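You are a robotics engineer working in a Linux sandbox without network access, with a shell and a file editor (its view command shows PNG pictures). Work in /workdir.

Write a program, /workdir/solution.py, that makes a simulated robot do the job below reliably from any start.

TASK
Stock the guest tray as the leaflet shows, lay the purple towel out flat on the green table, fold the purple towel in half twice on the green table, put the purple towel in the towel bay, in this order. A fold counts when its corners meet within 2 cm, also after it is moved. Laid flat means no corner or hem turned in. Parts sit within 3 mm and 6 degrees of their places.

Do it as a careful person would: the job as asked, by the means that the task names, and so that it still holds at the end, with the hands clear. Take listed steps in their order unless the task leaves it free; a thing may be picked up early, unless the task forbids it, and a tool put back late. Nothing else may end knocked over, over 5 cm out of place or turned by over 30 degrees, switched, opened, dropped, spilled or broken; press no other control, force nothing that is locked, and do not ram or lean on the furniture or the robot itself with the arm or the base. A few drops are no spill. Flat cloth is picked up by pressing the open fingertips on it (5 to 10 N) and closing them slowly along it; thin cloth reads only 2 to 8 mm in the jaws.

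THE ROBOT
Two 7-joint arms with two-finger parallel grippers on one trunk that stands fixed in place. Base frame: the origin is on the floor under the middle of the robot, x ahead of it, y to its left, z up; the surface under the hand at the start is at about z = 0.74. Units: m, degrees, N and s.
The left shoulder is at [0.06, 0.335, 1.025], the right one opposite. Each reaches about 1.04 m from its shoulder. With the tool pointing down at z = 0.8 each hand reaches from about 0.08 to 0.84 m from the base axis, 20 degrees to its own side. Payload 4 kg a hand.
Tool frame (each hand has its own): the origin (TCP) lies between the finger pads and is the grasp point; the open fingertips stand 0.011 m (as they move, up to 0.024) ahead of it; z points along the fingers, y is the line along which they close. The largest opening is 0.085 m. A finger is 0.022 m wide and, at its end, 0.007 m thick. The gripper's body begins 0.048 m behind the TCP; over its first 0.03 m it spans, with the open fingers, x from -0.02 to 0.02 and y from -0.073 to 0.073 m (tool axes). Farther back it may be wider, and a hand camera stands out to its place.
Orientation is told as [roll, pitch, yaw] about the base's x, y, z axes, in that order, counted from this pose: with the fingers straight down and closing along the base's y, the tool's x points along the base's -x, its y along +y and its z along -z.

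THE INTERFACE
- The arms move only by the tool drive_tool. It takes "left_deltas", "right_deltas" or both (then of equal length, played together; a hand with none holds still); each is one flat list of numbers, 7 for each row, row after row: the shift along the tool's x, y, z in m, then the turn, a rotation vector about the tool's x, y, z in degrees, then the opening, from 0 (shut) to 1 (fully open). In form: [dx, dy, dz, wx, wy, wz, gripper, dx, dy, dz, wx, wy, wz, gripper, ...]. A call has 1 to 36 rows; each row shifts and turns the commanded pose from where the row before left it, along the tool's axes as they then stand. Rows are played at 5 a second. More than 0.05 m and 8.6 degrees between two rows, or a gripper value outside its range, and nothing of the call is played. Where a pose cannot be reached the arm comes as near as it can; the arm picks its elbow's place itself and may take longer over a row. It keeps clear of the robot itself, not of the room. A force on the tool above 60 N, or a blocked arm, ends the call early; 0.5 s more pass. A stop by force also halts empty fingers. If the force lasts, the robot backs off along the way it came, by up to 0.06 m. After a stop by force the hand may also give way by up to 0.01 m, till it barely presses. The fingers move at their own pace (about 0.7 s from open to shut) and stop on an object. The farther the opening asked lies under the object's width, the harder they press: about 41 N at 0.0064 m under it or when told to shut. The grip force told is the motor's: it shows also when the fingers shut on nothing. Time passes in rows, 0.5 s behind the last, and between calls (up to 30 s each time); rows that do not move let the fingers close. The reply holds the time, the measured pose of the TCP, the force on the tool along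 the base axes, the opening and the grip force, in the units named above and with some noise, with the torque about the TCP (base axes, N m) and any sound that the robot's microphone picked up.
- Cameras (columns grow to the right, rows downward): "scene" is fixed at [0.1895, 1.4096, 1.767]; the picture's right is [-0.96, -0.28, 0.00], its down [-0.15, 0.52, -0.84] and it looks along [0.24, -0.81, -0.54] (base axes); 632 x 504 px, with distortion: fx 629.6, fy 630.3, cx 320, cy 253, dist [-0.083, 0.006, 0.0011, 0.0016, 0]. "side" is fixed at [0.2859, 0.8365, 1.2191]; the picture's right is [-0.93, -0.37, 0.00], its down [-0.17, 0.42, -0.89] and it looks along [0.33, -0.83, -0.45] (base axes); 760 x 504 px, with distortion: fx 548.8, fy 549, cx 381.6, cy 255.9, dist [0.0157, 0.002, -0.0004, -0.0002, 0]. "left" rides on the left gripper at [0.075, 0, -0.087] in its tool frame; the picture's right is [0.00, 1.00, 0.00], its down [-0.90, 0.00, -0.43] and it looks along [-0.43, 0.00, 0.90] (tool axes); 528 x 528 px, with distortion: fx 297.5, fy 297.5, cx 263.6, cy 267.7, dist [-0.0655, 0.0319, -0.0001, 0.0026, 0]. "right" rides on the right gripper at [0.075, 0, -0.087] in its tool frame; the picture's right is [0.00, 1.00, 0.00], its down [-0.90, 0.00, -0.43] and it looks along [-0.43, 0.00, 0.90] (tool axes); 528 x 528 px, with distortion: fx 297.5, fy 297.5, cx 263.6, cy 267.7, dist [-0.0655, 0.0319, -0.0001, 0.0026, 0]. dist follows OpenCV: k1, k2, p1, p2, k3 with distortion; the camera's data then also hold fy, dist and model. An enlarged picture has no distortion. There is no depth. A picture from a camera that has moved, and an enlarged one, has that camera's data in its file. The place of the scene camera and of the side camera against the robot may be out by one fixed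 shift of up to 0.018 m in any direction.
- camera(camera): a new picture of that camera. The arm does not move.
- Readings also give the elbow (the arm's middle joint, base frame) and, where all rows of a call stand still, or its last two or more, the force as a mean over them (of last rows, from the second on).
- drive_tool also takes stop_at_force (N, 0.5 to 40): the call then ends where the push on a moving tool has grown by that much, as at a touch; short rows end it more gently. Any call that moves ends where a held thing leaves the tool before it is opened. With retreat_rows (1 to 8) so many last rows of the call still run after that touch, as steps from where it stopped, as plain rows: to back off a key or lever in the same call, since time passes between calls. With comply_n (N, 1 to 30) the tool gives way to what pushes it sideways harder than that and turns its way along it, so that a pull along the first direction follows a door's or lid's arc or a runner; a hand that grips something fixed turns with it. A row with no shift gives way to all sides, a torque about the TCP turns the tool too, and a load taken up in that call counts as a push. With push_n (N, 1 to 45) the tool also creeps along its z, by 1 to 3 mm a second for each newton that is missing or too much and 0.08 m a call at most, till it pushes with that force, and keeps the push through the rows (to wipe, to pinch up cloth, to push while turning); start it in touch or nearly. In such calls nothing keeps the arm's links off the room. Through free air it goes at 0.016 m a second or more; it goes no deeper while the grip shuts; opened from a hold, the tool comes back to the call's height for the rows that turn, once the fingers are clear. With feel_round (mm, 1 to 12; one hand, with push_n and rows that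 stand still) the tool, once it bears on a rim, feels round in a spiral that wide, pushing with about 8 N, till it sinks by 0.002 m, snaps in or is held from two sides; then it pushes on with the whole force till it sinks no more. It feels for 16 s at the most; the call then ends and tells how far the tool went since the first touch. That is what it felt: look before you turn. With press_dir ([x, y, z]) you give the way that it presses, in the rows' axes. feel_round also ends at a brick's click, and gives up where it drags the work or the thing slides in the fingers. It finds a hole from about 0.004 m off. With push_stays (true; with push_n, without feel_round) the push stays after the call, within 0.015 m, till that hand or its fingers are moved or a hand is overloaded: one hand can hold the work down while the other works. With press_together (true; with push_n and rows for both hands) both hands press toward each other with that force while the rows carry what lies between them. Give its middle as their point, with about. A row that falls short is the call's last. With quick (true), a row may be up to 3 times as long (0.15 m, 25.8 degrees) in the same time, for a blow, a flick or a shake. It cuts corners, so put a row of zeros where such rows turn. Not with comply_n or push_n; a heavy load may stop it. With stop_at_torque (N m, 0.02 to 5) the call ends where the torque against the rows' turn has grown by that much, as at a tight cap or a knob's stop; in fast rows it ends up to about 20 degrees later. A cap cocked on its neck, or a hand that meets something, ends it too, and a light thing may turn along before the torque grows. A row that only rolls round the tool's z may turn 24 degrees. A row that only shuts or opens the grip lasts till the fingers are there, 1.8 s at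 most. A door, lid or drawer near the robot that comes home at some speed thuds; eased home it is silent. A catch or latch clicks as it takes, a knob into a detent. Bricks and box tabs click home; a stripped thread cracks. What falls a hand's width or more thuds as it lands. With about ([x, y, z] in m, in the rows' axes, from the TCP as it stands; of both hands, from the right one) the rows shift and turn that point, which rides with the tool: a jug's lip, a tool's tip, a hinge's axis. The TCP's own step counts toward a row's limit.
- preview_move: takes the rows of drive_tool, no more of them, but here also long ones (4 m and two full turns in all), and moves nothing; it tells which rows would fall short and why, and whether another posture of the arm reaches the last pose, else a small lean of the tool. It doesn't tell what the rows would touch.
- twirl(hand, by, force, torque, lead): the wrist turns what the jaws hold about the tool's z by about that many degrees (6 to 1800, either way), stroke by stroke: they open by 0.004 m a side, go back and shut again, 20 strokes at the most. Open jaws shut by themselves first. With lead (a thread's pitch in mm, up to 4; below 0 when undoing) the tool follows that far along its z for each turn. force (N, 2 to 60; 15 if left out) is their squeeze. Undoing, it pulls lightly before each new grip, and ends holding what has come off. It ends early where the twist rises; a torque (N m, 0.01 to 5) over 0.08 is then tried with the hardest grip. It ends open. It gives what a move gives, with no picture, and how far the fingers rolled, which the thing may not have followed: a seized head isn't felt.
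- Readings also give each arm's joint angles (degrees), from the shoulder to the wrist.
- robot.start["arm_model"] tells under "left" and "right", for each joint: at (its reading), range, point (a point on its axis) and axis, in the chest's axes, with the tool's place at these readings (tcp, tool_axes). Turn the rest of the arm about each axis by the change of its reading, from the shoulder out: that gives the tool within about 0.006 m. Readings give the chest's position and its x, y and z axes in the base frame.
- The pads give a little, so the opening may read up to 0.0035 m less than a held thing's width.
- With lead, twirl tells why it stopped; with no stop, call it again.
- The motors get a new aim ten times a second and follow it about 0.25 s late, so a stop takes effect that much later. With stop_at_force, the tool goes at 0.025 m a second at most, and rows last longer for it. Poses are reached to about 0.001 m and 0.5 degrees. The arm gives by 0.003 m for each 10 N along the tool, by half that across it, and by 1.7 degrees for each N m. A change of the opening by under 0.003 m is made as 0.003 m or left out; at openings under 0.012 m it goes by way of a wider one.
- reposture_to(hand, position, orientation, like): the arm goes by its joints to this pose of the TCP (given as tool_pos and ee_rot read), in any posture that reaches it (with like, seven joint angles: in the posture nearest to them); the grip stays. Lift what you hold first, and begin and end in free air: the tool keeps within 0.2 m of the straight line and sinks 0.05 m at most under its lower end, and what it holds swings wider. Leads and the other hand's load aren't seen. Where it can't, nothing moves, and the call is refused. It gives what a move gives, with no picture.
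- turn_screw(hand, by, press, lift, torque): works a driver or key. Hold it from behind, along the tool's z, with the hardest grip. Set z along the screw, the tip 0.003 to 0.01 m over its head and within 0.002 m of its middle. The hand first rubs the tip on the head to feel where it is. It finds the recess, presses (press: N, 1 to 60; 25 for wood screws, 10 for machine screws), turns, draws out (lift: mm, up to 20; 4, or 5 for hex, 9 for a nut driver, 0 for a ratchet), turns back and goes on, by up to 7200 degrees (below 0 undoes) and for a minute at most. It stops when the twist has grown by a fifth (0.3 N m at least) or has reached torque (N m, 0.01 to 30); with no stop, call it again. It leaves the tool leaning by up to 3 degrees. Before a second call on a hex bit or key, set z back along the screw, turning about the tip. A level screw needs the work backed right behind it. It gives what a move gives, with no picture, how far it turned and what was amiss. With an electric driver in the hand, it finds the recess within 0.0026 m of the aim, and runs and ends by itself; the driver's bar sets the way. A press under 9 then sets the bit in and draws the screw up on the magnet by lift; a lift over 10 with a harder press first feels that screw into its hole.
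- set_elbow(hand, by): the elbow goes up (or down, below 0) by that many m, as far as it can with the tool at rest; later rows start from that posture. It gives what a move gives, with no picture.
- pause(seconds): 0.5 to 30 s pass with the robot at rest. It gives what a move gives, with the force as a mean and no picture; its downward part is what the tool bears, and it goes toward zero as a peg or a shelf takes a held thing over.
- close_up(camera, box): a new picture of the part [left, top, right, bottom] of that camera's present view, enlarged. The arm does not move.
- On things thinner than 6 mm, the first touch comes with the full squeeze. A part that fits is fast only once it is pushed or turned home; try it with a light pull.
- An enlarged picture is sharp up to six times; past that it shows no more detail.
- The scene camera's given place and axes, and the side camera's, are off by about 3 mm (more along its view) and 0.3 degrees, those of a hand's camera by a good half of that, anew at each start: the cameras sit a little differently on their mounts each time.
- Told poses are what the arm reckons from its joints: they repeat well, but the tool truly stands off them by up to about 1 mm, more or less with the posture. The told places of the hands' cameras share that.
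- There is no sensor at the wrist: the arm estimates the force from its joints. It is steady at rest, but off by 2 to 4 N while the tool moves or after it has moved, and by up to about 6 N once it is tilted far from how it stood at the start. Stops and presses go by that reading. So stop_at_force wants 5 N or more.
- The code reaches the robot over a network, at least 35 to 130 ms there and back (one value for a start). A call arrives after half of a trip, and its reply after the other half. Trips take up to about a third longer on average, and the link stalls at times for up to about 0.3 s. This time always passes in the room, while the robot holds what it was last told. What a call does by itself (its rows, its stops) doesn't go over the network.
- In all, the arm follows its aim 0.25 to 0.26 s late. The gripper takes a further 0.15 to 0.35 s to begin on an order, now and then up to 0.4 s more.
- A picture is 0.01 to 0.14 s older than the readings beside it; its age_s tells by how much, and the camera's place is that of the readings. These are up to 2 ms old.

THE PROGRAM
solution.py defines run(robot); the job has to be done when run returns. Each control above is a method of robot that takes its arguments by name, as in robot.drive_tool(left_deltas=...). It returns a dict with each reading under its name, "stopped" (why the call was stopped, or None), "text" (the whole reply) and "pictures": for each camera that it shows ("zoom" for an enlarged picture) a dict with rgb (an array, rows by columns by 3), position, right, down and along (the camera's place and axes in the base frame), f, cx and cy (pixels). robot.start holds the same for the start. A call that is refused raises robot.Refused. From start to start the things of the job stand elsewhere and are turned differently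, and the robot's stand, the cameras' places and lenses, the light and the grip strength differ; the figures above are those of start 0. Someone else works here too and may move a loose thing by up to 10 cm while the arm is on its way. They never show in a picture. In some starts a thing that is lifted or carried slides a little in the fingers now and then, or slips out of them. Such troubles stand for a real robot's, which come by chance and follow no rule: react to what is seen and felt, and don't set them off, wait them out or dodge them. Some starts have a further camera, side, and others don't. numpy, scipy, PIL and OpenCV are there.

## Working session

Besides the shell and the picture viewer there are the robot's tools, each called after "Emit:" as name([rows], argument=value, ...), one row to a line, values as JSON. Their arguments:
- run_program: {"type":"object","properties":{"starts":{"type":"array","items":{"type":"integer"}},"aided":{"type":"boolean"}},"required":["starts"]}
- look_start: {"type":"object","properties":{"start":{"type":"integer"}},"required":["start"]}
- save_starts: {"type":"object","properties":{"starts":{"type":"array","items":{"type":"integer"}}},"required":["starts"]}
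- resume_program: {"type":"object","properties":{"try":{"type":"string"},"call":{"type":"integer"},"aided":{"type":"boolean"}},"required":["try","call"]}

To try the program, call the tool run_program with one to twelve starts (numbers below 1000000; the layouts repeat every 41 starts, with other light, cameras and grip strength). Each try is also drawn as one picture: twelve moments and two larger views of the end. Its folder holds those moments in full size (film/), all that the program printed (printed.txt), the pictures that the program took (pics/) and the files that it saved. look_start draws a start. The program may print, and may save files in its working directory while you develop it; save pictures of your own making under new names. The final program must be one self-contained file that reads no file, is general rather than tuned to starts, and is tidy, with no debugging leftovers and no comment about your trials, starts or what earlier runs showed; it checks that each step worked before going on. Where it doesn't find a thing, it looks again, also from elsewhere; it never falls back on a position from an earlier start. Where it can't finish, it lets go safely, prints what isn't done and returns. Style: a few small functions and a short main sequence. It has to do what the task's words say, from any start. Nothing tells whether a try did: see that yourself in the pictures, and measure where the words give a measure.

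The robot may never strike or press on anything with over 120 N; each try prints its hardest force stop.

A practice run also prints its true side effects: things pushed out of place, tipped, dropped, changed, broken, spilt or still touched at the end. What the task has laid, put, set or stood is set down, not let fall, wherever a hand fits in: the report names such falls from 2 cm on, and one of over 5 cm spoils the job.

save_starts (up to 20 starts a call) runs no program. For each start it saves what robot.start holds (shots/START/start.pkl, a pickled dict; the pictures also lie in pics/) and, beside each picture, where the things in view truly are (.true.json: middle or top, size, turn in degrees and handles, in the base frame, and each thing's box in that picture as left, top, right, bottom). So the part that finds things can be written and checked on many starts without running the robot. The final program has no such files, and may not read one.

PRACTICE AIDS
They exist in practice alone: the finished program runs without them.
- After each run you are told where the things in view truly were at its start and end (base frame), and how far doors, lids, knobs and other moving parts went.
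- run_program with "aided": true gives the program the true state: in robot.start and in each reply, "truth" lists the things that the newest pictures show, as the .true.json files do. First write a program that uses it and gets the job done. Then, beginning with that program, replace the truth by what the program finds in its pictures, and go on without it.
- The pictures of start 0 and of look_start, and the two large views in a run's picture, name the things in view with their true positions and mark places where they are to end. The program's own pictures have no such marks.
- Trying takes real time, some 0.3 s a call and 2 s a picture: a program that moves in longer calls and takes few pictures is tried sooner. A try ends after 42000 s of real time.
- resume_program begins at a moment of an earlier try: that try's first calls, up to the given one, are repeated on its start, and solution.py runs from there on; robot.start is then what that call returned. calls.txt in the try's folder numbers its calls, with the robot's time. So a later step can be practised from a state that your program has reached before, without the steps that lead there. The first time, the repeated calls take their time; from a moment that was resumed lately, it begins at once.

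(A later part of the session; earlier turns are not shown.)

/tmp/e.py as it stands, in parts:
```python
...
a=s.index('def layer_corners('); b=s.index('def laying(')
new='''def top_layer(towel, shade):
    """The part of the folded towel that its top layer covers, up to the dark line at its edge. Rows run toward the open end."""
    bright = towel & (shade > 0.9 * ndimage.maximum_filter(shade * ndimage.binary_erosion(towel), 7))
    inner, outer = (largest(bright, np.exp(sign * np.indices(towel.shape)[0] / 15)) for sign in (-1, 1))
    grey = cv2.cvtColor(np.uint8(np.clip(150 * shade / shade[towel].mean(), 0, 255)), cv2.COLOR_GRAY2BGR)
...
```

Emit:
run_program(starts=[890,891,892,893,894,895,896,897,898,899,900,901], aided=true)

```text
start 890: the program ran to its end; ended at 190 s after 86 calls; force stops 0; side effects: none; picture: runs/107_start890/film.png
truly, at the start (base frame, m): guest tray middle [0.461, -0.354, 0.753], turned 20.0 degrees; green rinsing cup middle [0.483, 0.431, 0.784], turned -80.0 degrees; green cup lid middle [0.394, 0.416, 0.761], turned -80.0 degrees; shampoo bottle middle [0.581, 0.331, 0.79], turned -80.0 degrees; body wash bottle middle [0.512, 0.319, 0.79], turned -80.0 degrees; white soap dish middle [0.308, 0.445, 0.756], turned -72.0 degrees; yellow soap bar middle [0.43, 0.321, 0.759], turned -80.0 degrees; toothbrush box middle [0.563, 0.465, 0.827], turned -80.0 degrees; toothbrush box middle [0.573, 0.406, 0.827], turned -80.0 degrees; purple towel middle [0.486, 0.049, 0.754], its own corners [[0.629, 0.153, 0.743], [0.392, 0.234, 0.744], [0.355, -0.055, 0.743], [0.544, -0.134, 0.758]], 63% lying open; green table top [0.67, 0.05, 0.74], turned -90.0 degrees; towel bay top [0.485, -0.42, 0.745], turned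 20.0 degrees; grey parts board middle [0.457, 0.371, 0.753], turned -80.0 degrees; leaflet middle [0.807, -0.011, 0.873], turned -106.0 degrees
truly, at the end (base frame, m): guest tray middle [0.461, -0.354, 0.753], turned 20.0 degrees; green rinsing cup middle [0.483, 0.431, 0.784], turned -80.0 degrees; green cup lid middle [0.394, 0.416, 0.761], turned -80.0 degrees; shampoo bottle middle [0.581, 0.331, 0.79], turned -80.0 degrees; body wash bottle middle [0.512, 0.319, 0.79], turned -80.0 degrees; white soap dish middle [0.308, 0.445, 0.756], turned -72.0 degrees; yellow soap bar middle [0.43, 0.321, 0.759], turned -80.0 degrees; toothbrush box middle [0.563, 0.465, 0.827], turned -80.0 degrees; toothbrush box middle [0.573, 0.406, 0.827], turned -80.0 degrees; purple towel middle [0.48, -0.427, 0.758], its own corners [[0.43, -0.525, 0.756], [0.423, -0.52, 0.765], [0.424, -0.515, 0.748], [0.431, -0.52, 0.751]], 27% lying open; green table top [0.67, 0.05, 0.74], turned -90.0 degrees; towel bay top [0.485, -0.42, 0.745], turned 20.0 degrees; grey parts board middle [0.457, 0.371, 0.753], turned -80.0 degrees

start 891: the program ran to its end; ended at 165 s after 77 calls; force stops 0; side effects: none; picture: runs/107_start891/film.png
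truly, at the start (base frame, m): guest tray middle [0.641, -0.502, 0.753], turned -55.0 degrees; green rinsing cup middle [0.6, 0.342, 0.784], turned -94.0 degrees; green cup lid middle [0.51, 0.348, 0.761], turned -94.0 degrees; shampoo bottle middle [0.428, 0.355, 0.79], turned -4.0 degrees; body wash bottle middle [0.449, 0.44, 0.755], turned -3.0 degrees; white soap dish middle [0.417, 0.264, 0.756], turned 71.0 degrees; yellow soap bar middle [0.523, 0.246, 0.759], turned -94.0 degrees; toothbrush box middle [0.686, 0.356, 0.827], turned -94.0 degrees; toothbrush box middle [0.682, 0.296, 0.827], turned -94.0 degrees; purple towel middle [0.569, -0.05, 0.754], its own corners [[0.7, 0.069, 0.743], [0.456, 0.125, 0.744], [0.45, -0.167, 0.743], [0.646, -0.225, 0.758]], 62% lying open; green table top [0.77, -0.05, 0.74], turned -90.0 degrees; towel bay top [0.583, -0.542, 0.745], turned -55.0 degrees; grey parts board middle [0.561, 0.289, 0.753], turned -94.0 degrees
truly, at the end (base frame, m): guest tray middle [0.641, -0.502, 0.753], turned -55.0 degrees; green rinsing cup middle [0.6, 0.342, 0.784], turned -94.0 degrees; green cup lid middle [0.51, 0.348, 0.761], turned -94.0 degrees; shampoo bottle middle [0.428, 0.355, 0.79], turned -4.0 degrees; body wash bottle middle [0.449, 0.44, 0.755], turned -3.0 degrees; white soap dish middle [0.417, 0.264, 0.756], turned 71.0 degrees; yellow soap bar middle [0.523, 0.246, 0.759], turned -94.0 degrees; toothbrush box middle [0.686, 0.356, 0.827], turned -94.0 degrees; toothbrush box middle [0.682, 0.296, 0.827], turned -94.0 degrees; purple towel middle [0.583, -0.533, 0.76], its own corners [[0.469, -0.53, 0.748], [0.475, -0.535, 0.755], [0.499, -0.502, 0.748], [0.481, -0.521, 0.748]], 27% lying open; green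 table top [0.77, -0.05, 0.74], turned -90.0 degrees; towel bay top [0.583, -0.542, 0.745], turned -55.0 degrees; grey parts board middle [0.561, 0.289, 0.753], turned -94.0 degrees

start 892: the program ran to its end; ended at 199 s after 88 calls; force stops 0; side effects: none; picture: runs/107_start892/film.png
truly, at the start (base frame, m): guest tray middle [0.591, -0.366, 0.753], turned 8.0 degrees; green rinsing cup middle [0.596, 0.436, 0.784], turned -93.0 degrees; green cup lid middle [0.506, 0.44, 0.761], turned -93.0 degrees; shampoo bottle middle [0.67, 0.317, 0.79], turned -93.0 degrees; body wash bottle middle [0.6, 0.321, 0.79], turned -93.0 degrees; white soap dish middle [0.413, 0.294, 0.756], turned 176.0 degrees; yellow soap bar middle [0.44, 0.5, 0.757], turned 104.0 degrees; toothbrush box middle [0.682, 0.452, 0.827], turned -93.0 degrees; toothbrush box middle [0.679, 0.392, 0.827], turned -93.0 degrees; purple towel middle [0.62, 0.086, 0.754], its own corners [[0.751, 0.206, 0.743], [0.505, 0.26, 0.744], [0.502, -0.032, 0.743], [0.698, -0.089, 0.758]], 62% lying open; green table top [0.77, 0.05, 0.74], turned -90.0 degrees; towel bay top [0.601, -0.435, 0.745], turned 8.0 degrees; grey parts board middle [0.558, 0.383, 0.753], turned -93.0 degrees; pineapple cake box middle [0.56, -0.093, 0.559], turned -90.0 degrees; dried plum tin middle [0.463, -0.14, 0.561], turned -90.0 degrees; nougat box middle [0.56, -0.187, 0.559], turned -90.0 degrees
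truly, at the end (base frame, m): guest tray middle [0.591, -0.366, 0.753], turned 8.0 degrees; green rinsing cup middle [0.596, 0.436, 0.784], turned -93.0 degrees; green cup lid middle [0.506, 0.44, 0.761], turned -93.0 degrees; shampoo bottle middle [0.67, 0.317, 0.79], turned -93.0 degrees; body wash bottle middle [0.6, 0.321, 0.79], turned -93.0 degrees; white soap dish middle [0.413, 0.294, 0.756], turned 176.0 degrees; yellow soap bar middle [0.44, 0.5, 0.757], turned 104.0 degrees; toothbrush box middle [0.682, 0.452, 0.827], turned -93.0 degrees; toothbrush box middle [0.679, 0.392, 0.827], turned -93.0 degrees; purple towel middle [0.605, -0.445, 0.761], its own corners [[0.53, -0.519, 0.749], [0.541, -0.532, 0.753], [0.548, -0.53, 0.748], [0.533, -0.501, 0.752]], 26% lying open; green table top [0.77, 0.05, 0.74], turned -90.0 degrees; towel bay top [0.601, -0.435, 0.745], turned 8.0 degrees; grey parts board middle [0.558, 0.383, 0.753], turned -93.0 degrees
truly, parts that move: brown carton front bottom flap turns from 90 (shut) to 0 (open) degrees: 0 at the start, 0 to 0 on the way, 0 at the end; brown carton back wall turns from 90 (shut) to 0 (open) degrees: 178 at the start, 178 to 178 on the way, 178 at the end; brown carton left wall turns from 90 (shut) to 0 (open) degrees: 2 at the start, 2 to 2 on the way, 2 at the end; brown carton back bottom flap turns from 90 (shut) to 0 (open) degrees: 0 at the start, 0 to 0 on the way, 0 at the end; brown carton left bottom flap turns from 90 (shut) to 0 (open) degrees: 0 at the start, 0 to 0 on the way, 0 at the end; brown carton right bottom flap turns from 90 (shut) to 0 (open) degrees: -0 at the start, -0 to -0 on the way, -0 at the end

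start 893: the program ran to its end; ended at 166 s after 77 calls; force stops 0; side effects: none; picture: runs/107_start893/film.png
truly, at the start (base frame, m): guest tray middle [0.493, -0.419, 0.753], turned 20.0 degrees; green rinsing cup middle [0.502, 0.412, 0.784], turned -99.0 degrees; green cup lid middle [0.337, 0.44, 0.761], turned 85.0 degrees; shampoo bottle middle [0.564, 0.286, 0.79], turned -99.0 degrees; body wash bottle middle [0.495, 0.296, 0.79], turned -99.0 degrees; white soap dish middle [0.306, 0.298, 0.756], turned -124.0 degrees; yellow soap bar middle [0.418, 0.323, 0.759], turned -99.0 degrees; toothbrush box middle [0.589, 0.419, 0.827], turned -99.0 degrees; toothbrush box middle [0.581, 0.359, 0.827], turned -99.0 degrees; purple towel middle [0.488, -0.017, 0.754], its own corners [[0.629, 0.09, 0.743], [0.389, 0.165, 0.744], [0.36, -0.125, 0.743], [0.55, -0.199, 0.758]], 62% lying open; green table top [0.67, 0.0, 0.74], turned -90.0 degrees; towel bay top [0.516, -0.485, 0.745], turned 20.0 degrees; grey parts board middle [0.46, 0.363, 0.753], turned -99.0 degrees; leaflet middle [0.825, -0.068, 0.873], turned -84.0 degrees
truly, at the end (base frame, m): guest tray middle [0.493, -0.419, 0.753], turned 20.0 degrees; green rinsing cup middle [0.502, 0.412, 0.784], turned -99.0 degrees; green cup lid middle [0.337, 0.44, 0.761], turned 85.0 degrees; shampoo bottle middle [0.564, 0.286, 0.79], turned -99.0 degrees; body wash bottle middle [0.495, 0.296, 0.79], turned -99.0 degrees; white soap dish middle [0.306, 0.298, 0.756], turned -124.0 degrees; yellow soap bar middle [0.418, 0.323, 0.759], turned -99.0 degrees; toothbrush box middle [0.589, 0.419, 0.827], turned -99.0 degrees; toothbrush box middle [0.581, 0.359, 0.827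], turned -99.0 degrees; purple towel middle [0.513, -0.483, 0.757], its own corners [[0.467, -0.585, 0.757], [0.466, -0.575, 0.766], [0.463, -0.578, 0.748], [0.462, -0.577, 0.754]], 27% lying open; green table top [0.67, 0.0, 0.74], turned -90.0 degrees; towel bay top [0.516, -0.485, 0.745], turned 20.0 degrees; grey parts board middle [0.46, 0.363, 0.753], turned -99.0 degrees
truly, parts that move: brown carton back bottom flap turns from 90 (shut) to 0 (open) degrees: 0 at the start, 0 to 0 on the way, 0 at the end; brown carton back wall turns from 90 (shut) to 0 (open) degrees: 178 at the start, 178 to 178 on the way, 178 at the end; brown carton front bottom flap turns from 90 (shut) to 0 (open) degrees: 0 at the start, 0 to 0 on the way, 0 at the end; brown carton left bottom flap turns from 90 (shut) to 0 (open) degrees: 0 at the start, 0 to 0 on the way, 0 at the end; brown carton left wall turns from 90 (shut) to 0 (open) degrees: 2 at the start, 2 to 2 on the way, 2 at the end

start 894: the program ran to its end; ended at 162 s after 77 calls; force stops 0; side effects: none; picture: runs/107_start894/film.png
truly, at the start (base frame, m): guest tray middle [0.625, -0.577, 0.753], turned -22.0 degrees; green rinsing cup middle [0.595, 0.245, 0.784], turned -87.0 degrees; green cup lid middle [0.431, 0.294, 0.759], turned -59.0 degrees; shampoo bottle middle [0.681, 0.134, 0.79], turned -87.0 degrees; body wash bottle middle [0.611, 0.131, 0.79], turned -87.0 degrees; white soap dish middle [0.405, 0.175, 0.755], turned -173.0 degrees; yellow soap bar middle [0.53, 0.142, 0.759], turned -87.0 degrees; toothbrush box middle [0.679, 0.269, 0.827], turned -87.0 degrees; toothbrush box middle [0.682, 0.209, 0.827], turned -87.0 degrees; purple towel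 middle [0.59, -0.144, 0.754], its own corners [[0.7, -0.006, 0.743], [0.449, 0.009, 0.744], [0.492, -0.28, 0.743], [0.695, -0.305, 0.758]], 62% lying open; green table top [0.77, -0.15, 0.74], turned -90.0 degrees; towel bay top [0.599, -0.642, 0.745], turned -22.0 degrees; grey parts board middle [0.563, 0.188, 0.753], turned -87.0 degrees
truly, at the end (base frame, m): guest tray middle [0.625, -0.577, 0.753], turned -22.0 degrees; green rinsing cup middle [0.595, 0.245, 0.784], turned -87.0 degrees; green cup lid middle [0.431, 0.294, 0.759], turned -59.0 degrees; shampoo bottle middle [0.681, 0.134, 0.79], turned -87.0 degrees; body wash bottle middle [0.611, 0.131, 0.79], turned -87.0 degrees; white soap dish middle [0.405, 0.175, 0.755], turned -173.0 degrees; yellow soap bar middle [0.53, 0.142, 0.759], turned -87.0 degrees; toothbrush box middle [0.679, 0.269, 0.827], turned -87.0 degrees; toothbrush box middle [0.682, 0.209, 0.827], turned -87.0 degrees; purple towel middle [0.601, -0.644, 0.759], its own corners [[0.646, -0.745, 0.758], [0.628, -0.749, 0.764], [0.631, -0.746, 0.748], [0.633, -0.745, 0.754]], 26% lying open; green table top [0.77, -0.15, 0.74], turned -90.0 degrees; towel bay top [0.599, -0.642, 0.745], turned -22.0 degrees; grey parts board middle [0.563, 0.188, 0.753], turned -87.0 degrees
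truly, parts that move: brown carton front bottom flap turns from 90 (shut) to 0 (open) degrees: 0 at the start, 0 to 0 on the way, 0 at the end

start 895: the program ran to its end; ended at 168 s after 78 calls; force stops 0; side effects: none; picture: runs/107_start895/film.png
truly, at the start (base frame, m): guest tray middle [0.713, -0.472, 0.753], turned -21.0 degrees; green rinsing cup middle [0.619, 0.408, 0.784], turned -95.0 degrees; green cup lid middle [0.529, 0.415, 0.761], turned -95.0 degrees; shampoo bottle middle [0.401, 0.25, 0.783], turned 98.0 degrees; body wash bottle middle [0.62, 0.292, 0.79], turned -95.0 degrees; white soap dish middle [0.414, 0.333, 0.754], turned -19.0 degrees; yellow soap bar middle [0.447, 0.429, 0.759], turned 78.0 degrees; toothbrush box middle [0.705, 0.421, 0.827], turned -95.0 degrees; toothbrush box middle [0.701, 0.361, 0.827], turned -95.0 degrees; purple towel middle [0.55, 0.012, 0.754], its own corners [[0.671, 0.14, 0.743], [0.423, 0.176, 0.744], [0.441, -0.116, 0.743], [0.641, -0.157, 0.758]], 62% lying open; green table top [0.77, 0.0, 0.74], turned -90.0 degrees; towel bay top [0.688, -0.538, 0.745], turned -21.0 degrees; grey parts board middle [0.58, 0.356, 0.753], turned -95.0 degrees
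truly, at the end (base frame, m): guest tray middle [0.713, -0.472, 0.753], turned -21.0 degrees; green rinsing cup middle [0.619, 0.408, 0.784], turned -95.0 degrees; green cup lid middle [0.529, 0.415, 0.761], turned -95.0 degrees; shampoo bottle middle [0.401, 0.25, 0.783], turned 98.0 degrees; body wash bottle middle [0.62, 0.292, 0.79], turned -95.0 degrees; white soap dish middle [0.414, 0.333, 0.754], turned -19.0 degrees; yellow soap bar middle [0.447, 0.429, 0.759], turned 78.0 degrees; toothbrush box middle [0.705, 0.421, 0.827], turned -95.0 degrees; toothbrush box middle [0.701, 0.361, 0.827], turned -95.0 degrees; purple towel middle [0.685, -0.537, 0.758], its own corners [[0.583, -0.571, 0.758], [0.581, -0.568, 0.766], [0.587, -0.565, 0.748], [0.585, -0.571, 0.753]], 27% lying open; green table top [0.77, 0.0, 0.74], turned -90.0 degrees; towel bay top [0.688, -0.538, 0.745], turned -21.0 degrees; grey parts board middle [0.58, 0.356, 0.753], turned -95.0 degrees
truly, parts that move: brown carton back bottom flap turns from 90 (shut) to 0 (open) degrees: 0 at the start, 0 to 0 on the way, 0 at the end; brown carton right bottom flap turns from 90 (shut) to 0 (open) degrees: -0 at the start, -0 to -0 on the way, -0 at the end; brown carton front bottom flap turns from 90 (shut) to 0 (open) degrees: 0 at the start, 0 to 0 on the way, 0 at the end; brown carton left bottom flap turns from 90 (shut) to 0 (open) degrees: 0 at the start, 0 to 0 on the way, 0 at the end

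start 896: the program ran to its end; ended at 168 s after 77 calls; force stops 0; side effects: none; picture: runs/107_start896/film.png
truly, at the start (base frame, m): guest tray middle [0.745, -0.462, 0.753], turned 106.0 degrees; green rinsing cup middle [0.412, 0.356, 0.784], turned -70.0 degrees; green cup lid middle [0.499, 0.355, 0.761], turned -87.0 degrees; shampoo bottle middle [0.675, 0.248, 0.79], turned -87.0 degrees; body wash bottle middle [0.605, 0.245, 0.79], turned -87.0 degrees; white soap dish middle [0.434, 0.249, 0.756], turned 37.0 degrees; yellow soap bar middle [0.524, 0.256, 0.759], turned -87.0 degrees; toothbrush box middle [0.673, 0.383, 0.827], turned -87.0 degrees; toothbrush box middle [0.676, 0.323, 0.827], turned -87.0 degrees; purple towel middle [0.568, -0.036, 0.754], its own corners [[0.662, 0.114, 0.743], [0.411, 0.1, 0.744], [0.486, -0.182, 0.743], [0.69, -0.184, 0.758]], 63% lying open; green table top [0.77, -0.05, 0.74], turned -90.0 degrees; towel bay top [0.812, -0.442, 0.745], turned 106.0 degrees; grey parts board middle [0.557, 0.303, 0.753], turned -87.0 degrees
truly, at the end (base frame, m): guest tray middle [0.745, -0.462, 0.753], turned 106.0 degrees; green rinsing cup middle [0.412, 0.356, 0.784], turned -70.0 degrees; green cup lid middle [0.499, 0.355, 0.761], turned -87.0 degrees; shampoo bottle middle [0.675, 0.248, 0.79], turned -87.0 degrees; body wash bottle middle [0.605, 0.245, 0.79], turned -87.0 degrees; white soap dish middle [0.434, 0.249, 0.756], turned 37.0 degrees; yellow soap bar middle [0.524, 0.256, 0.759], turned -87.0 degrees; toothbrush box middle [0.673, 0.383, 0.827], turned -87.0 degrees; toothbrush box middle [0.676, 0.323, 0.827], turned -87.0 degrees; purple towel middle [0.81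, -0.456, 0.76], its own corners [[0.763, -0.558, 0.768], [0.761, -0.552, 0.775], [0.769, -0.536, 0.748], [0.753, -0.542, 0.754]], 26% lying open; green table top [0.77, -0.05, 0.74], turned -90.0 degrees; towel bay top [0.812, -0.442, 0.745], turned 106.0 degrees; grey parts board middle [0.557, 0.303, 0.753], turned -87.0 degrees

start 897: the program ran to its end; ended at 141 s after 71 calls; force stops 0; side effects: none; picture: runs/107_start897/film.png
truly, at the start (base frame, m): guest tray middle [0.67, -0.578, 0.753], turned -52.0 degrees; green rinsing cup middle [0.617, 0.264, 0.784], turned -93.0 degrees; green cup lid middle [0.418, 0.284, 0.758], turned 28.0 degrees; shampoo bottle middle [0.691, 0.144, 0.79], turned -93.0 degrees; body wash bottle middle [0.621, 0.148, 0.79], turned -93.0 degrees; white soap dish middle [0.462, 0.172, 0.756], turned -93.0 degrees; yellow soap bar middle [0.542, 0.167, 0.759], turned -93.0 degrees; toothbrush box middle [0.703, 0.279, 0.827], turned -93.0 degrees; toothbrush box middle [0.7, 0.219, 0.827], turned -93.0 degrees; purple towel middle [0.633, -0.105, 0.754], its own corners [[0.745, 0.032, 0.743], [0.494, 0.049, 0.744], [0.533, -0.24, 0.743], [0.736, -0.267, 0.758]], 63% lying open; green table top [0.77, -0.1, 0.74], turned -90.0 degrees; towel bay top [0.615, -0.621, 0.745], turned -52.0 degrees; grey parts board middle [0.579, 0.21, 0.753], turned -93.0 degrees
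truly, at the end (base frame, m): guest tray middle [0.67, -0.578, 0.753], turned -52.0 degrees; green rinsing cup middle [0.617, 0.264, 0.784], turned -93.0 degrees; green cup lid middle [0.418, 0.284, 0.758], turned 28.0 degrees; shampoo bottle middle [0.691, 0.144, 0.79], turned -93.0 degrees; body wash bottle middle [0.621, 0.148, 0.79], turned -93.0 degrees; white soap dish middle [0.462, 0.172, 0.756], turned -93.0 degrees; yellow soap bar middle [0.542, 0.167, 0.759], turned -93.0 degrees; toothbrush box middle [0.703, 0.279, 0.827], turned -93.0 degrees; toothbrush box middle [0.7, 0.219, 0.827], turned -93.0 degrees; purple towel middle [0.611, -0.626, 0.758], its own corners [[0.597, -0.739, 0.756], [0.595, -0.734, 0.766], [0.597, -0.723, 0.748], [0.599, -0.734, 0.751]], 26% lying open; green table top [0.77, -0.1, 0.74], turned -90.0 degrees; towel bay top [0.615, -0.621, 0.745], turned -52.0 degrees; grey parts board middle [0.579, 0.21, 0.753], turned -93.0 degrees
truly, parts that move: brown carton back bottom flap turns from 90 (shut) to 0 (open) degrees: 0 at the start, 0 to 0 on the way, 0 at the end; brown carton back wall turns from 90 (shut) to 0 (open) degrees: 178 at the start, 178 to 178 on the way, 178 at the end; brown carton right bottom flap turns from 90 (shut) to 0 (open) degrees: -0 at the start, -0 to -0 on the way, -0 at the end; brown carton front bottom flap turns from 90 (shut) to 0 (open) degrees: 0 at the start, 0 to 0 on the way, 0 at the end; brown carton left bottom flap turns from 90 (shut) to 0 (open) degrees: 0 at the start, 0 to 0 on the way, 0 at the end

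start 898: the program ran to its end; ended at 161 s after 78 calls; force stops 0; side effects: none; picture: runs/107_start898/film.png
truly, at the start (base frame, m): guest tray middle [0.591, -0.457, 0.753], turned -8.0 degrees; green rinsing cup middle [0.574, 0.402, 0.784], turned -99.0 degrees; green cup lid middle [0.402, 0.416, 0.761], turned -91.0 degrees; shampoo bottle middle [0.636, 0.276, 0.79], turned -99.0 degrees; body wash bottle middle [0.567, 0.287, 0.79], turned -99.0 degrees; white soap dish middle [0.376, 0.277, 0.756], turned -89.0 degrees; yellow soap bar middle [0.49, 0.314, 0.759], turned -99.0 degrees; toothbrush box middle [0.661, 0.409, 0.827], turned -99.0 degrees; toothbrush box middle [0.652, 0.35, 0.827], turned -99.0 degrees; purple towel middle [0.53, -0.007, 0.754], its own corners [[0.679, 0.087, 0.743], [0.447, 0.183, 0.744], [0.393, -0.104, 0.743], [0.576, -0.194, 0.758]], 63% lying open; green table top [0.72, 0.0, 0.74], turned -90.0 degrees; towel bay top [0.581, -0.526, 0.745], turned -8.0 degrees; grey parts board middle [0.531, 0.353, 0.753], turned -99.0 degrees; leaflet middle [0.861, -0.103, 0.873], turned -83.0 degrees
truly, at the end (base frame, m): guest tray middle [0.591, -0.457, 0.753], turned -8.0 degrees; green rinsing cup middle [0.574, 0.402, 0.784], turned -99.0 degrees; green cup lid middle [0.402, 0.416, 0.761], turned -91.0 degrees; shampoo bottle middle [0.636, 0.276, 0.79], turned -99.0 degrees; body wash bottle middle [0.567, 0.287, 0.79], turned -99.0 degrees; white soap dish middle [0.376, 0.277, 0.756], turned -89.0 degrees; yellow soap bar middle [0.49, 0.314, 0.759], turned -99.0 degrees; toothbrush box middle [0.661, 0.409, 0.827], turned -99.0 degrees; toothbrush box middle [0.652, 0.35,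 0.827], turned -99.0 degrees; purple towel middle [0.574, -0.528, 0.759], its own corners [[0.479, -0.579, 0.757], [0.486, -0.589, 0.765], [0.477, -0.573, 0.748], [0.479, -0.568, 0.754]], 27% lying open; green table top [0.72, 0.0, 0.74], turned -90.0 degrees; towel bay top [0.581, -0.526, 0.745], turned -8.0 degrees; grey parts board middle [0.531, 0.353, 0.753], turned -99.0 degrees
truly, parts that move: brown carton back bottom flap turns from 90 (shut) to 0 (open) degrees: 0 at the start, 0 to 0 on the way, 0 at the end; brown carton front bottom flap turns from 90 (shut) to 0 (open) degrees: 0 at the start, 0 to 0 on the way, 0 at the end; brown carton left bottom flap turns from 90 (shut) to 0 (open) degrees: 0 at the start, 0 to 0 on the way, 0 at the end

start 899: the program ran to its end; ended at 200 s after 86 calls; force stops 0; side effects: none; picture: runs/107_start899/film.png
truly, at the start (base frame, m): guest tray middle [0.478, -0.4, 0.753], turned -85.0 degrees; green rinsing cup middle [0.506, 0.326, 0.784], turned -90.0 degrees; green cup lid middle [0.416, 0.326, 0.761], turned -90.0 degrees; shampoo bottle middle [0.586, 0.211, 0.79], turned -90.0 degrees; body wash bottle middle [0.322, 0.388, 0.783], turned 103.0 degrees; white soap dish middle [0.327, 0.226, 0.756], turned 54.0 degrees; yellow soap bar middle [0.436, 0.226, 0.759], turned -90.0 degrees; toothbrush box middle [0.591, 0.346, 0.827], turned -90.0 degrees; toothbrush box middle [0.591, 0.286, 0.827], turned -90.0 degrees; purple towel middle [0.471, -0.061, 0.754], its own corners [[0.574, 0.082, 0.743], [0.323, 0.085, 0.744], [0.379, -0.202, 0.743], [0.583, -0.217, 0.758]], 62% lying open; green table top [0.67, -0.05, 0.74], turned -90.0 degrees; towel bay top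 [0.408, -0.406, 0.745], turned -85.0 degrees; grey parts board middle [0.471, 0.271, 0.753], turned -90.0 degrees
truly, at the end (base frame, m): guest tray middle [0.478, -0.4, 0.753], turned -85.0 degrees; green rinsing cup middle [0.506, 0.326, 0.784], turned -90.0 degrees; green cup lid middle [0.416, 0.326, 0.761], turned -90.0 degrees; shampoo bottle middle [0.586, 0.211, 0.79], turned -90.0 degrees; body wash bottle middle [0.322, 0.388, 0.783], turned 103.0 degrees; white soap dish middle [0.327, 0.226, 0.756], turned 54.0 degrees; yellow soap bar middle [0.436, 0.226, 0.759], turned -90.0 degrees; toothbrush box middle [0.591, 0.346, 0.827], turned -90.0 degrees; toothbrush box middle [0.591, 0.286, 0.827], turned -90.0 degrees; purple towel middle [0.409, -0.413, 0.758], its own corners [[0.324, -0.481, 0.756], [0.332, -0.489, 0.762], [0.328, -0.475, 0.748], [0.332, -0.485, 0.751]], 26% lying open; green table top [0.67, -0.05, 0.74], turned -90.0 degrees; towel bay top [0.408, -0.406, 0.745], turned -85.0 degrees; grey parts board middle [0.471, 0.271, 0.753], turned -90.0 degrees
truly, parts that move: brown carton back bottom flap turns from 90 (shut) to 0 (open) degrees: 0 at the start, 0 to 0 on the way, 0 at the end; brown carton right bottom flap turns from 90 (shut) to 0 (open) degrees: -0 at the start, -0 to -0 on the way, -0 at the end; brown carton front bottom flap turns from 90 (shut) to 0 (open) degrees: 0 at the start, 0 to 0 on the way, 0 at the end; brown carton left bottom flap turns from 90 (shut) to 0 (open) degrees: 0 at the start, 0 to 0 on the way, 0 at the end

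start 900: the program ran to its end; ended at 156 s after 71 calls; force stops 0; side effects: none; picture: runs/107_start900/film.png
truly, at the start (base frame, m): guest tray middle [0.629, -0.362, 0.753], turned 89.0 degrees; green rinsing cup middle [0.456, 0.401, 0.784], turned -92.0 degrees; green cup lid middle [0.298, 0.457, 0.76], turned 54.0 degrees; shampoo bottle middle [0.532, 0.284, 0.79], turned -92.0 degrees; body wash bottle middle [0.462, 0.286, 0.79], turned -92.0 degrees; white soap dish middle [0.272, 0.253, 0.756], turned 164.0 degrees; yellow soap bar middle [0.383, 0.303, 0.759], turned -92.0 degrees; toothbrush box middle [0.541, 0.418, 0.827], turned -92.0 degrees; toothbrush box middle [0.539, 0.358, 0.827], turned -92.0 degrees; purple towel middle [0.508, 0.014, 0.754], its own corners [[0.625, 0.146, 0.743], [0.376, 0.174, 0.744], [0.403, -0.117, 0.743], [0.604, -0.152, 0.758]], 62% lying open; green table top [0.62, 0.0, 0.74], turned -90.0 degrees; towel bay top [0.699, -0.363, 0.745], turned 89.0 degrees; grey parts board middle [0.419, 0.347, 0.753], turned -92.0 degrees; leaflet middle [0.797, 0.042, 0.873], turned -80.0 degrees
truly, at the end (base frame, m): guest tray middle [0.629, -0.362, 0.753], turned 89.0 degrees; green rinsing cup middle [0.456, 0.401, 0.784], turned -92.0 degrees; green cup lid middle [0.298, 0.457, 0.76], turned 54.0 degrees; shampoo bottle middle [0.532, 0.284, 0.79], turned -92.0 degrees; body wash bottle middle [0.462, 0.286, 0.79], turned -92.0 degrees; white soap dish middle [0.272, 0.253, 0.756], turned 164.0 degrees; yellow soap bar middle [0.383, 0.303, 0.759], turned -92.0 degrees; toothbrush box middle [0.541, 0.418, 0.827], turned -92.0 degrees; toothbrush box middle [0.539, 0.358, 0.827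], turned -92.0 degrees; purple towel middle [0.692, -0.36, 0.758], its own corners [[0.623, -0.447, 0.751], [0.618, -0.442, 0.762], [0.612, -0.424, 0.748], [0.613, -0.431, 0.753]], 26% lying open; green table top [0.62, 0.0, 0.74], turned -90.0 degrees; towel bay top [0.699, -0.363, 0.745], turned 89.0 degrees; grey parts board middle [0.419, 0.347, 0.753], turned -92.0 degrees

start 901: the program ran to its end; ended at 152 s after 71 calls; force stops 0; side effects: none; picture: runs/107_start901/film.png
truly, at the start (base frame, m): guest tray middle [0.732, -0.438, 0.753], turned 105.0 degrees; green rinsing cup middle [0.605, 0.321, 0.784], turned -92.0 degrees; green cup lid middle [0.429, 0.354, 0.761], turned -147.0 degrees; shampoo bottle middle [0.682, 0.204, 0.79], turned -92.0 degrees; body wash bottle middle [0.612, 0.206, 0.79], turned -92.0 degrees; white soap dish middle [0.413, 0.214, 0.755], turned -24.0 degrees; yellow soap bar middle [0.532, 0.223, 0.759], turned -92.0 degrees; toothbrush box middle [0.691, 0.338, 0.827], turned -92.0 degrees; toothbrush box middle [0.689, 0.278, 0.827], turned -92.0 degrees; purple towel middle [0.633, -0.009, 0.754], its own corners [[0.771, 0.102, 0.743], [0.523, 0.167, 0.75], [0.508, -0.121, 0.743], [0.7, -0.189, 0.758]], 62% lying open; green table top [0.77, -0.05, 0.74], turned -90.0 degrees; towel bay top [0.8, -0.42, 0.745], turned 105.0 degrees; grey parts board middle [0.568, 0.267, 0.753], turned -92.0 degrees
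truly, at the end (base frame, m): guest tray middle [0.732, -0.438, 0.753], turned 105.0 degrees; green rinsing cup middle [0.605, 0.321, 0.784], turned -92.0 degrees; green cup lid middle [0.429, 0.354, 0.761], turned -147.0 degrees; shampoo bottle middle [0.682, 0.204, 0.79], turned -92.0 degrees; body wash bottle middle [0.612, 0.206, 0.79], turned -92.0 degrees; white soap dish middle [0.413, 0.214, 0.755], turned -24.0 degrees; yellow soap bar middle [0.532, 0.223, 0.759], turned -92.0 degrees; toothbrush box middle [0.691, 0.338, 0.827], turned -92.0 degrees; toothbrush box middle [0.689, 0.278, 0.827], turned -92.0 degrees; purple towel middle [0.794, -0.42, 0.759], its own corners [[0.738, -0.513, 0.749], [0.725, -0.506, 0.763], [0.728, -0.496, 0.748], [0.725, -0.499, 0.754]], 27% lying open; green table top [0.77, -0.05, 0.74], turned -90.0 degrees; towel bay top [0.8, -0.42, 0.745], turned 105.0 degrees; grey parts board middle [0.568, 0.267, 0.753], turned -92.0 degrees
```

```bash
cd /workdir && cp final_105.py solution.py && cd dev && python3 st4.py | grep '^107' | cut -c1-130; for d in ../runs/107_start*; do echo ${d: -3} $(grep -h BITE $d/log.txt | cut -d']' -f2) $(grep -h 'TOWEL pinched' $d/log.txt | tail -2 | grep -oE "\[\('right', [0-9.]+" ) $(grep -c TUG $d/log.txt); done
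```

```text
107_891   w 11.7>10.4 n1 |   3, 22  -4, 23   1, -1 L163 |  -4, 41 -11, 39  -4, 26 L 174 144 out -142 z [3, 10, 3, 3]
107_900   w 15.6>13.9 n1 |  -5, 16  -3, 16   2, -4 L161 | -10, 24  -5, 18  -1,  7 L 161 147 out  -87 z [6, 17, 3, 8]
107_896   w 12.5>10.3 n1 |   2, 23   2, 17   5, -2 L166 |  13, 19  13, 12  17,  0 L 164 153 out  -70 z [23, 30, 3, 9]
107_901   w 13.1>11.3 n1 |  -3, 18   0, 12   3, -2 L160 |  -4, 19   6,  9   4,  2 L 159 153 out  -72 z [4, 18, 3, 9]
107_898   w 13.7>12.5 n1 |   0, 12  -8, 21   1, -7 L163 |  -3,  6 -11, 15  -2, -5 L 152 143 out  -95 z [12, 20, 3, 9]
107_899   w 12.4>10.8 n1 |   4, 10  -4, 14  -1,  1 L158 |   5,  5  -2, 14  -3, 10 L 158 147 out  -81 z [11, 17, 3, 6]
107_897   w 13.7>12.4 n1 |   4, 18   0, 15   6,  2 L165 |  11, 12   9,  7   6, 10 L 157 158 out  -48 z [11, 21, 3, 6]
107_890   w 13.7>12.1 n1 |  -3, 15  -4, 13  -2, -1 L162 |  -2, 12   3,  4  -4,  7 L 159 147 out  -67 z [11, 20, 3, 6]
107_894   w 14.0>11.9 n1 |   0,  4  -3,  5   2, -8 L155 |  -6, 14   4, -2  -2,  2 L 151 152 out  -19 z [13, 19, 3, 9]
107_895   w 12.9>12.2 n1 |   6,  1   2,  4   2, -6 L152 |   2,  7   5,  5   0,  6 L 155 144 out -108 z [13, 21, 3, 8]
107_893   w 13.1>11.6 n1 |   1, 13  -2,  3   3, -3 L162 |  -1,  8  -4, -2   1, -1 L 160 144 out  -67 z [12, 21, 3, 9]
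107_892   w 12.1>10.4 n2 |   8,  3  13,  6   8, -7 L159 |  16,-12  21,-12  14,-28 L 142 150 out  -79 z [3, 9, 3, 6]
890 BITE 0.0688 0.0055 [('right', 0.0066 [('right', 0.0137 0
891 BITE 0.0815 0.0129 [('right', 0.0075 [('right', 0.0117 0
892 BITE 0.0683 0.0007 BITE 0.064 0.0049 [('right', 0.0112 [('right', 0.0121 2
893 BITE 0.0699 0.0041 [('right', 0.008 [('right', 0.0131 0
894 BITE 0.065 0.0041 [('right', 0.0083 [('right', 0.014 0
895 BITE 0.0675 0.0018 [('right', 0.0129 0
896 BITE 0.0786 0.0033 [('right', 0.0076 [('right', 0.0125 0
897 BITE 0.075 0.0053 [('right', 0.0072 [('right', 0.0137 0
898 BITE 0.082 0.0062 [('right', 0.0137 0
899 BITE 0.0673 0.0047 [('right', 0.0069 [('right', 0.0124 0
900 BITE 0.0766 0.0058 [('right', 0.0068 [('right', 0.0156 0
901 BITE 0.0795 0.0056 [('right', 0.0071 [('right', 0.0131 0
```

```bash
cd /workdir/dev && python3 tx.py 107 | cut -c1-170; grep -E 'TOWEL|true|BITE|TUG' ../runs/107_start892/log.txt | tail -32 | head -24 | cut -c1-175; python3 - <<'E'
import cv2,glob,numpy as np
rows=[]
for s in (892,891,900):
    fs=sorted(glob.glob(f'/workdir/runs/107_start{s}/t*_look.jpg')+glob.glob(f'/workdir/runs/107_start{s}/t*_stowed.jpg'))[-4:]
    rows.append(np.hstack([cv2.imread(f) for f in fs]))
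cv2.imwrite('/workdir/view/a.png',np.vstack(rows))
E
```

```text
107_890 d3 T0 r1  AB,DC  -3, 14  -4, -2 | aim  -6, 14 | ABD  -3, 15  -4, 13  -2, -1 zB 21 [16 16] | bay  -2, 12   3,  4  -4,  7 zB 20 [ 8 11] 
107_891 d2 T0 r1  AB,DC   4, 13  -1, -1 | aim  -7, 15 | ABD   3, 22  -4, 23   1, -1 zB 15 [23 24] | bay  -4, 41 -11, 39  -4, 26 zB 10 [40 40] 
107_892 d1 T0 l1  AB,DC   0, 20  -3, -6 | aim  -6, 13 | ABD   1,  4   0,  8  -1, -5 zB 21 [ 9 13] | bay  16,-12  21,-12  14,-28 zB  9 [31 31] 
107_893 d2 T0 r1  AB,DC   1,  9   0, -4 | aim  -5, 11 | ABD   1, 13  -2,  3   3, -3 zB 21 [16 16] | bay  -1,  8  -4, -2   1, -1 zB 21 [10 10] 
107_894 d2 T0 r1  AB,DC   0, 18  -1, -8 | aim  -5, 10 | ABD   0,  4  -3,  5   2, -8 zB 24 [12 13] | bay  -6, 14   4, -2  -2,  2 zB 19 [18 18] 
107_895 d2 T0 l1  AB,DC  -4, 15   0, -6 | aim   0, 10 | ABD   6,  1   2,  4   2, -6 zB 23 [ 8 10] | bay   2,  7   5,  5   0,  6 zB 21 [ 6  7] 
107_896 d2 T0 r1  AB,DC   0,  7   0, -4 | aim  -2, 12 | ABD   2, 23   2, 17   5, -2 zB 21 [25 25] | bay  13, 19  13, 12  17,  0 zB 30 [18 22] 
107_897 d1 T0 r1  AB,DC   2,  8   2,  1 | aim  -5, 16 | ABD   4, 18   0, 15   6,  2 zB 21 [16 18] | bay  11, 12   9,  7   6, 10 zB 21 [11 15] 
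107_898 d2 T0 l1  AB,DC  -1, 16  -2, -6 | aim  -7, 15 | ABD   0, 12  -8, 21   1, -7 zB 17 [22 29] | bay  -3,  6 -11, 15  -2, -5 zB 20 [18 22] 
107_899 d3 T0 r1  AB,DC   5, 18  -4,  1 | aim  -8, 19 | ABD   4, 10  -4, 14  -1,  1 zB 20 [14 14] | bay   5,  5  -2, 14  -3, 10 zB 17 [14 14] 
107_900 d1 T0 r1  AB,DC  -7, 11   1, -4 | aim   0, 14 | ABD  -5, 16  -3, 16   2, -4 zB 18 [21 21] | bay -10, 24  -5, 18  -1,  7 zB 17 [18 25] 
107_901 d1 T0 r1  AB,DC  -1, 12   0, -3 | aim   0, 13 | ABD  -3, 18   0, 12   3, -2 zB 20 [21 21] | bay  -4, 19   6,  9   4,  2 zB 18 [19 19] 
[37 82 253] TOWEL look [[555, 230], [403, 232], [413, -74], [564, -84]] [152 306 151 314] 0.0476
[37 82 253]    true [[400, 214, 761], [399, 234, 743], [411, -77, 743], [414, -71, 765]] 0.51 0.765
[42 95 285] TOWEL pinched [('left', 0.0079, 'G16.7', [3.2, 4.2, 5.8], array([0.4711, 0.1876, 0.7698]), np.float64(0.0476), [25.5, 40.1, 19.5, 112.8, -43.2, 33.7, 24.1])]
[42 95 285]    true [[407, 207, 769], [429, 226, 743], [411, -77, 743], [414, -71, 765]] 0.47 0.774
[43 99 311] TOWEL turned 
[43 99 311]    true [[410, -55, 795], [433, 1, 769], [409, -78, 743], [411, -73, 756]] 0.26 0.811
[44 103 324] TOWEL let go 
[44 103 324]    true [[408, -82, 753], [409, -86, 761], [409, -78, 743], [410, -73, 749]] 0.27 0.779
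[53 114 339] TOWEL look [[573, 68], [405, 74], [409, -86], [563, -84]] [168 160 154 151] 0.0234
[53 114 339]    true [[408, -82, 753], [409, -86, 761], [409, -78, 743], [410, -73, 749]] 0.27 0.779
[53 114 339] BITE 0.0683 0.0007
[58 126 386] TOWEL pinched [('right', 0.0112, 'G44.0', [0.0, -2.9, 5.9], array([ 0.4643, -0.0237,  0.773 ]), np.float64(0.0669), [22.2, 43.2, -5.7, 106.3, -35.7, 24.9, 4.7])]
[58 126 386]    true [[411, -31, 765], [416, -41, 768], [426, -36, 759], [415, -29, 757]] 0.22 0.798
[59 130 406] TOWEL let go 
[59 130 406]    true [[410, -77, 748], [405, -79, 754], [418, -74, 743], [410, -67, 746]] 0.26 0.784
[62 133 412] TOWEL look [[574, 69], [406, 80], [406, -79], [561, -80]] [168 159 155 149] 0.0235
[62 133 412]    true [[410, -77, 748], [405, -79, 754], [418, -74, 743], [410, -67, 746]] 0.26 0.784
[62 133 412] BITE 0.064 0.0049
[67 145 464] TOWEL pinched [('right', 0.0121, 'G43.0', [1.2, -1.2, 6.8], array([ 0.4871, -0.0219,  0.7749]), np.float64(0.0624), [23.4, 44.2, -3.0, 102.1, -34.6, 28.3, 2.1])]
[67 145 464]    true [[425, -47, 754], [418, -49, 769], [440, -55, 746], [425, -39, 755]] 0.21 0.803
[68 148 491] TOWEL lifted 
[68 148 491]    true [[422, 47, 882], [417, 45, 896], [443, 35, 859], [421, 55, 882]] 0.11 0.927
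[69 153 537] TOWEL over 
[69 153 537]    true [[548, -381, 894], [540, -383, 906], [575, -389, 876], [542, -372, 885]] 0.12 0.935
```

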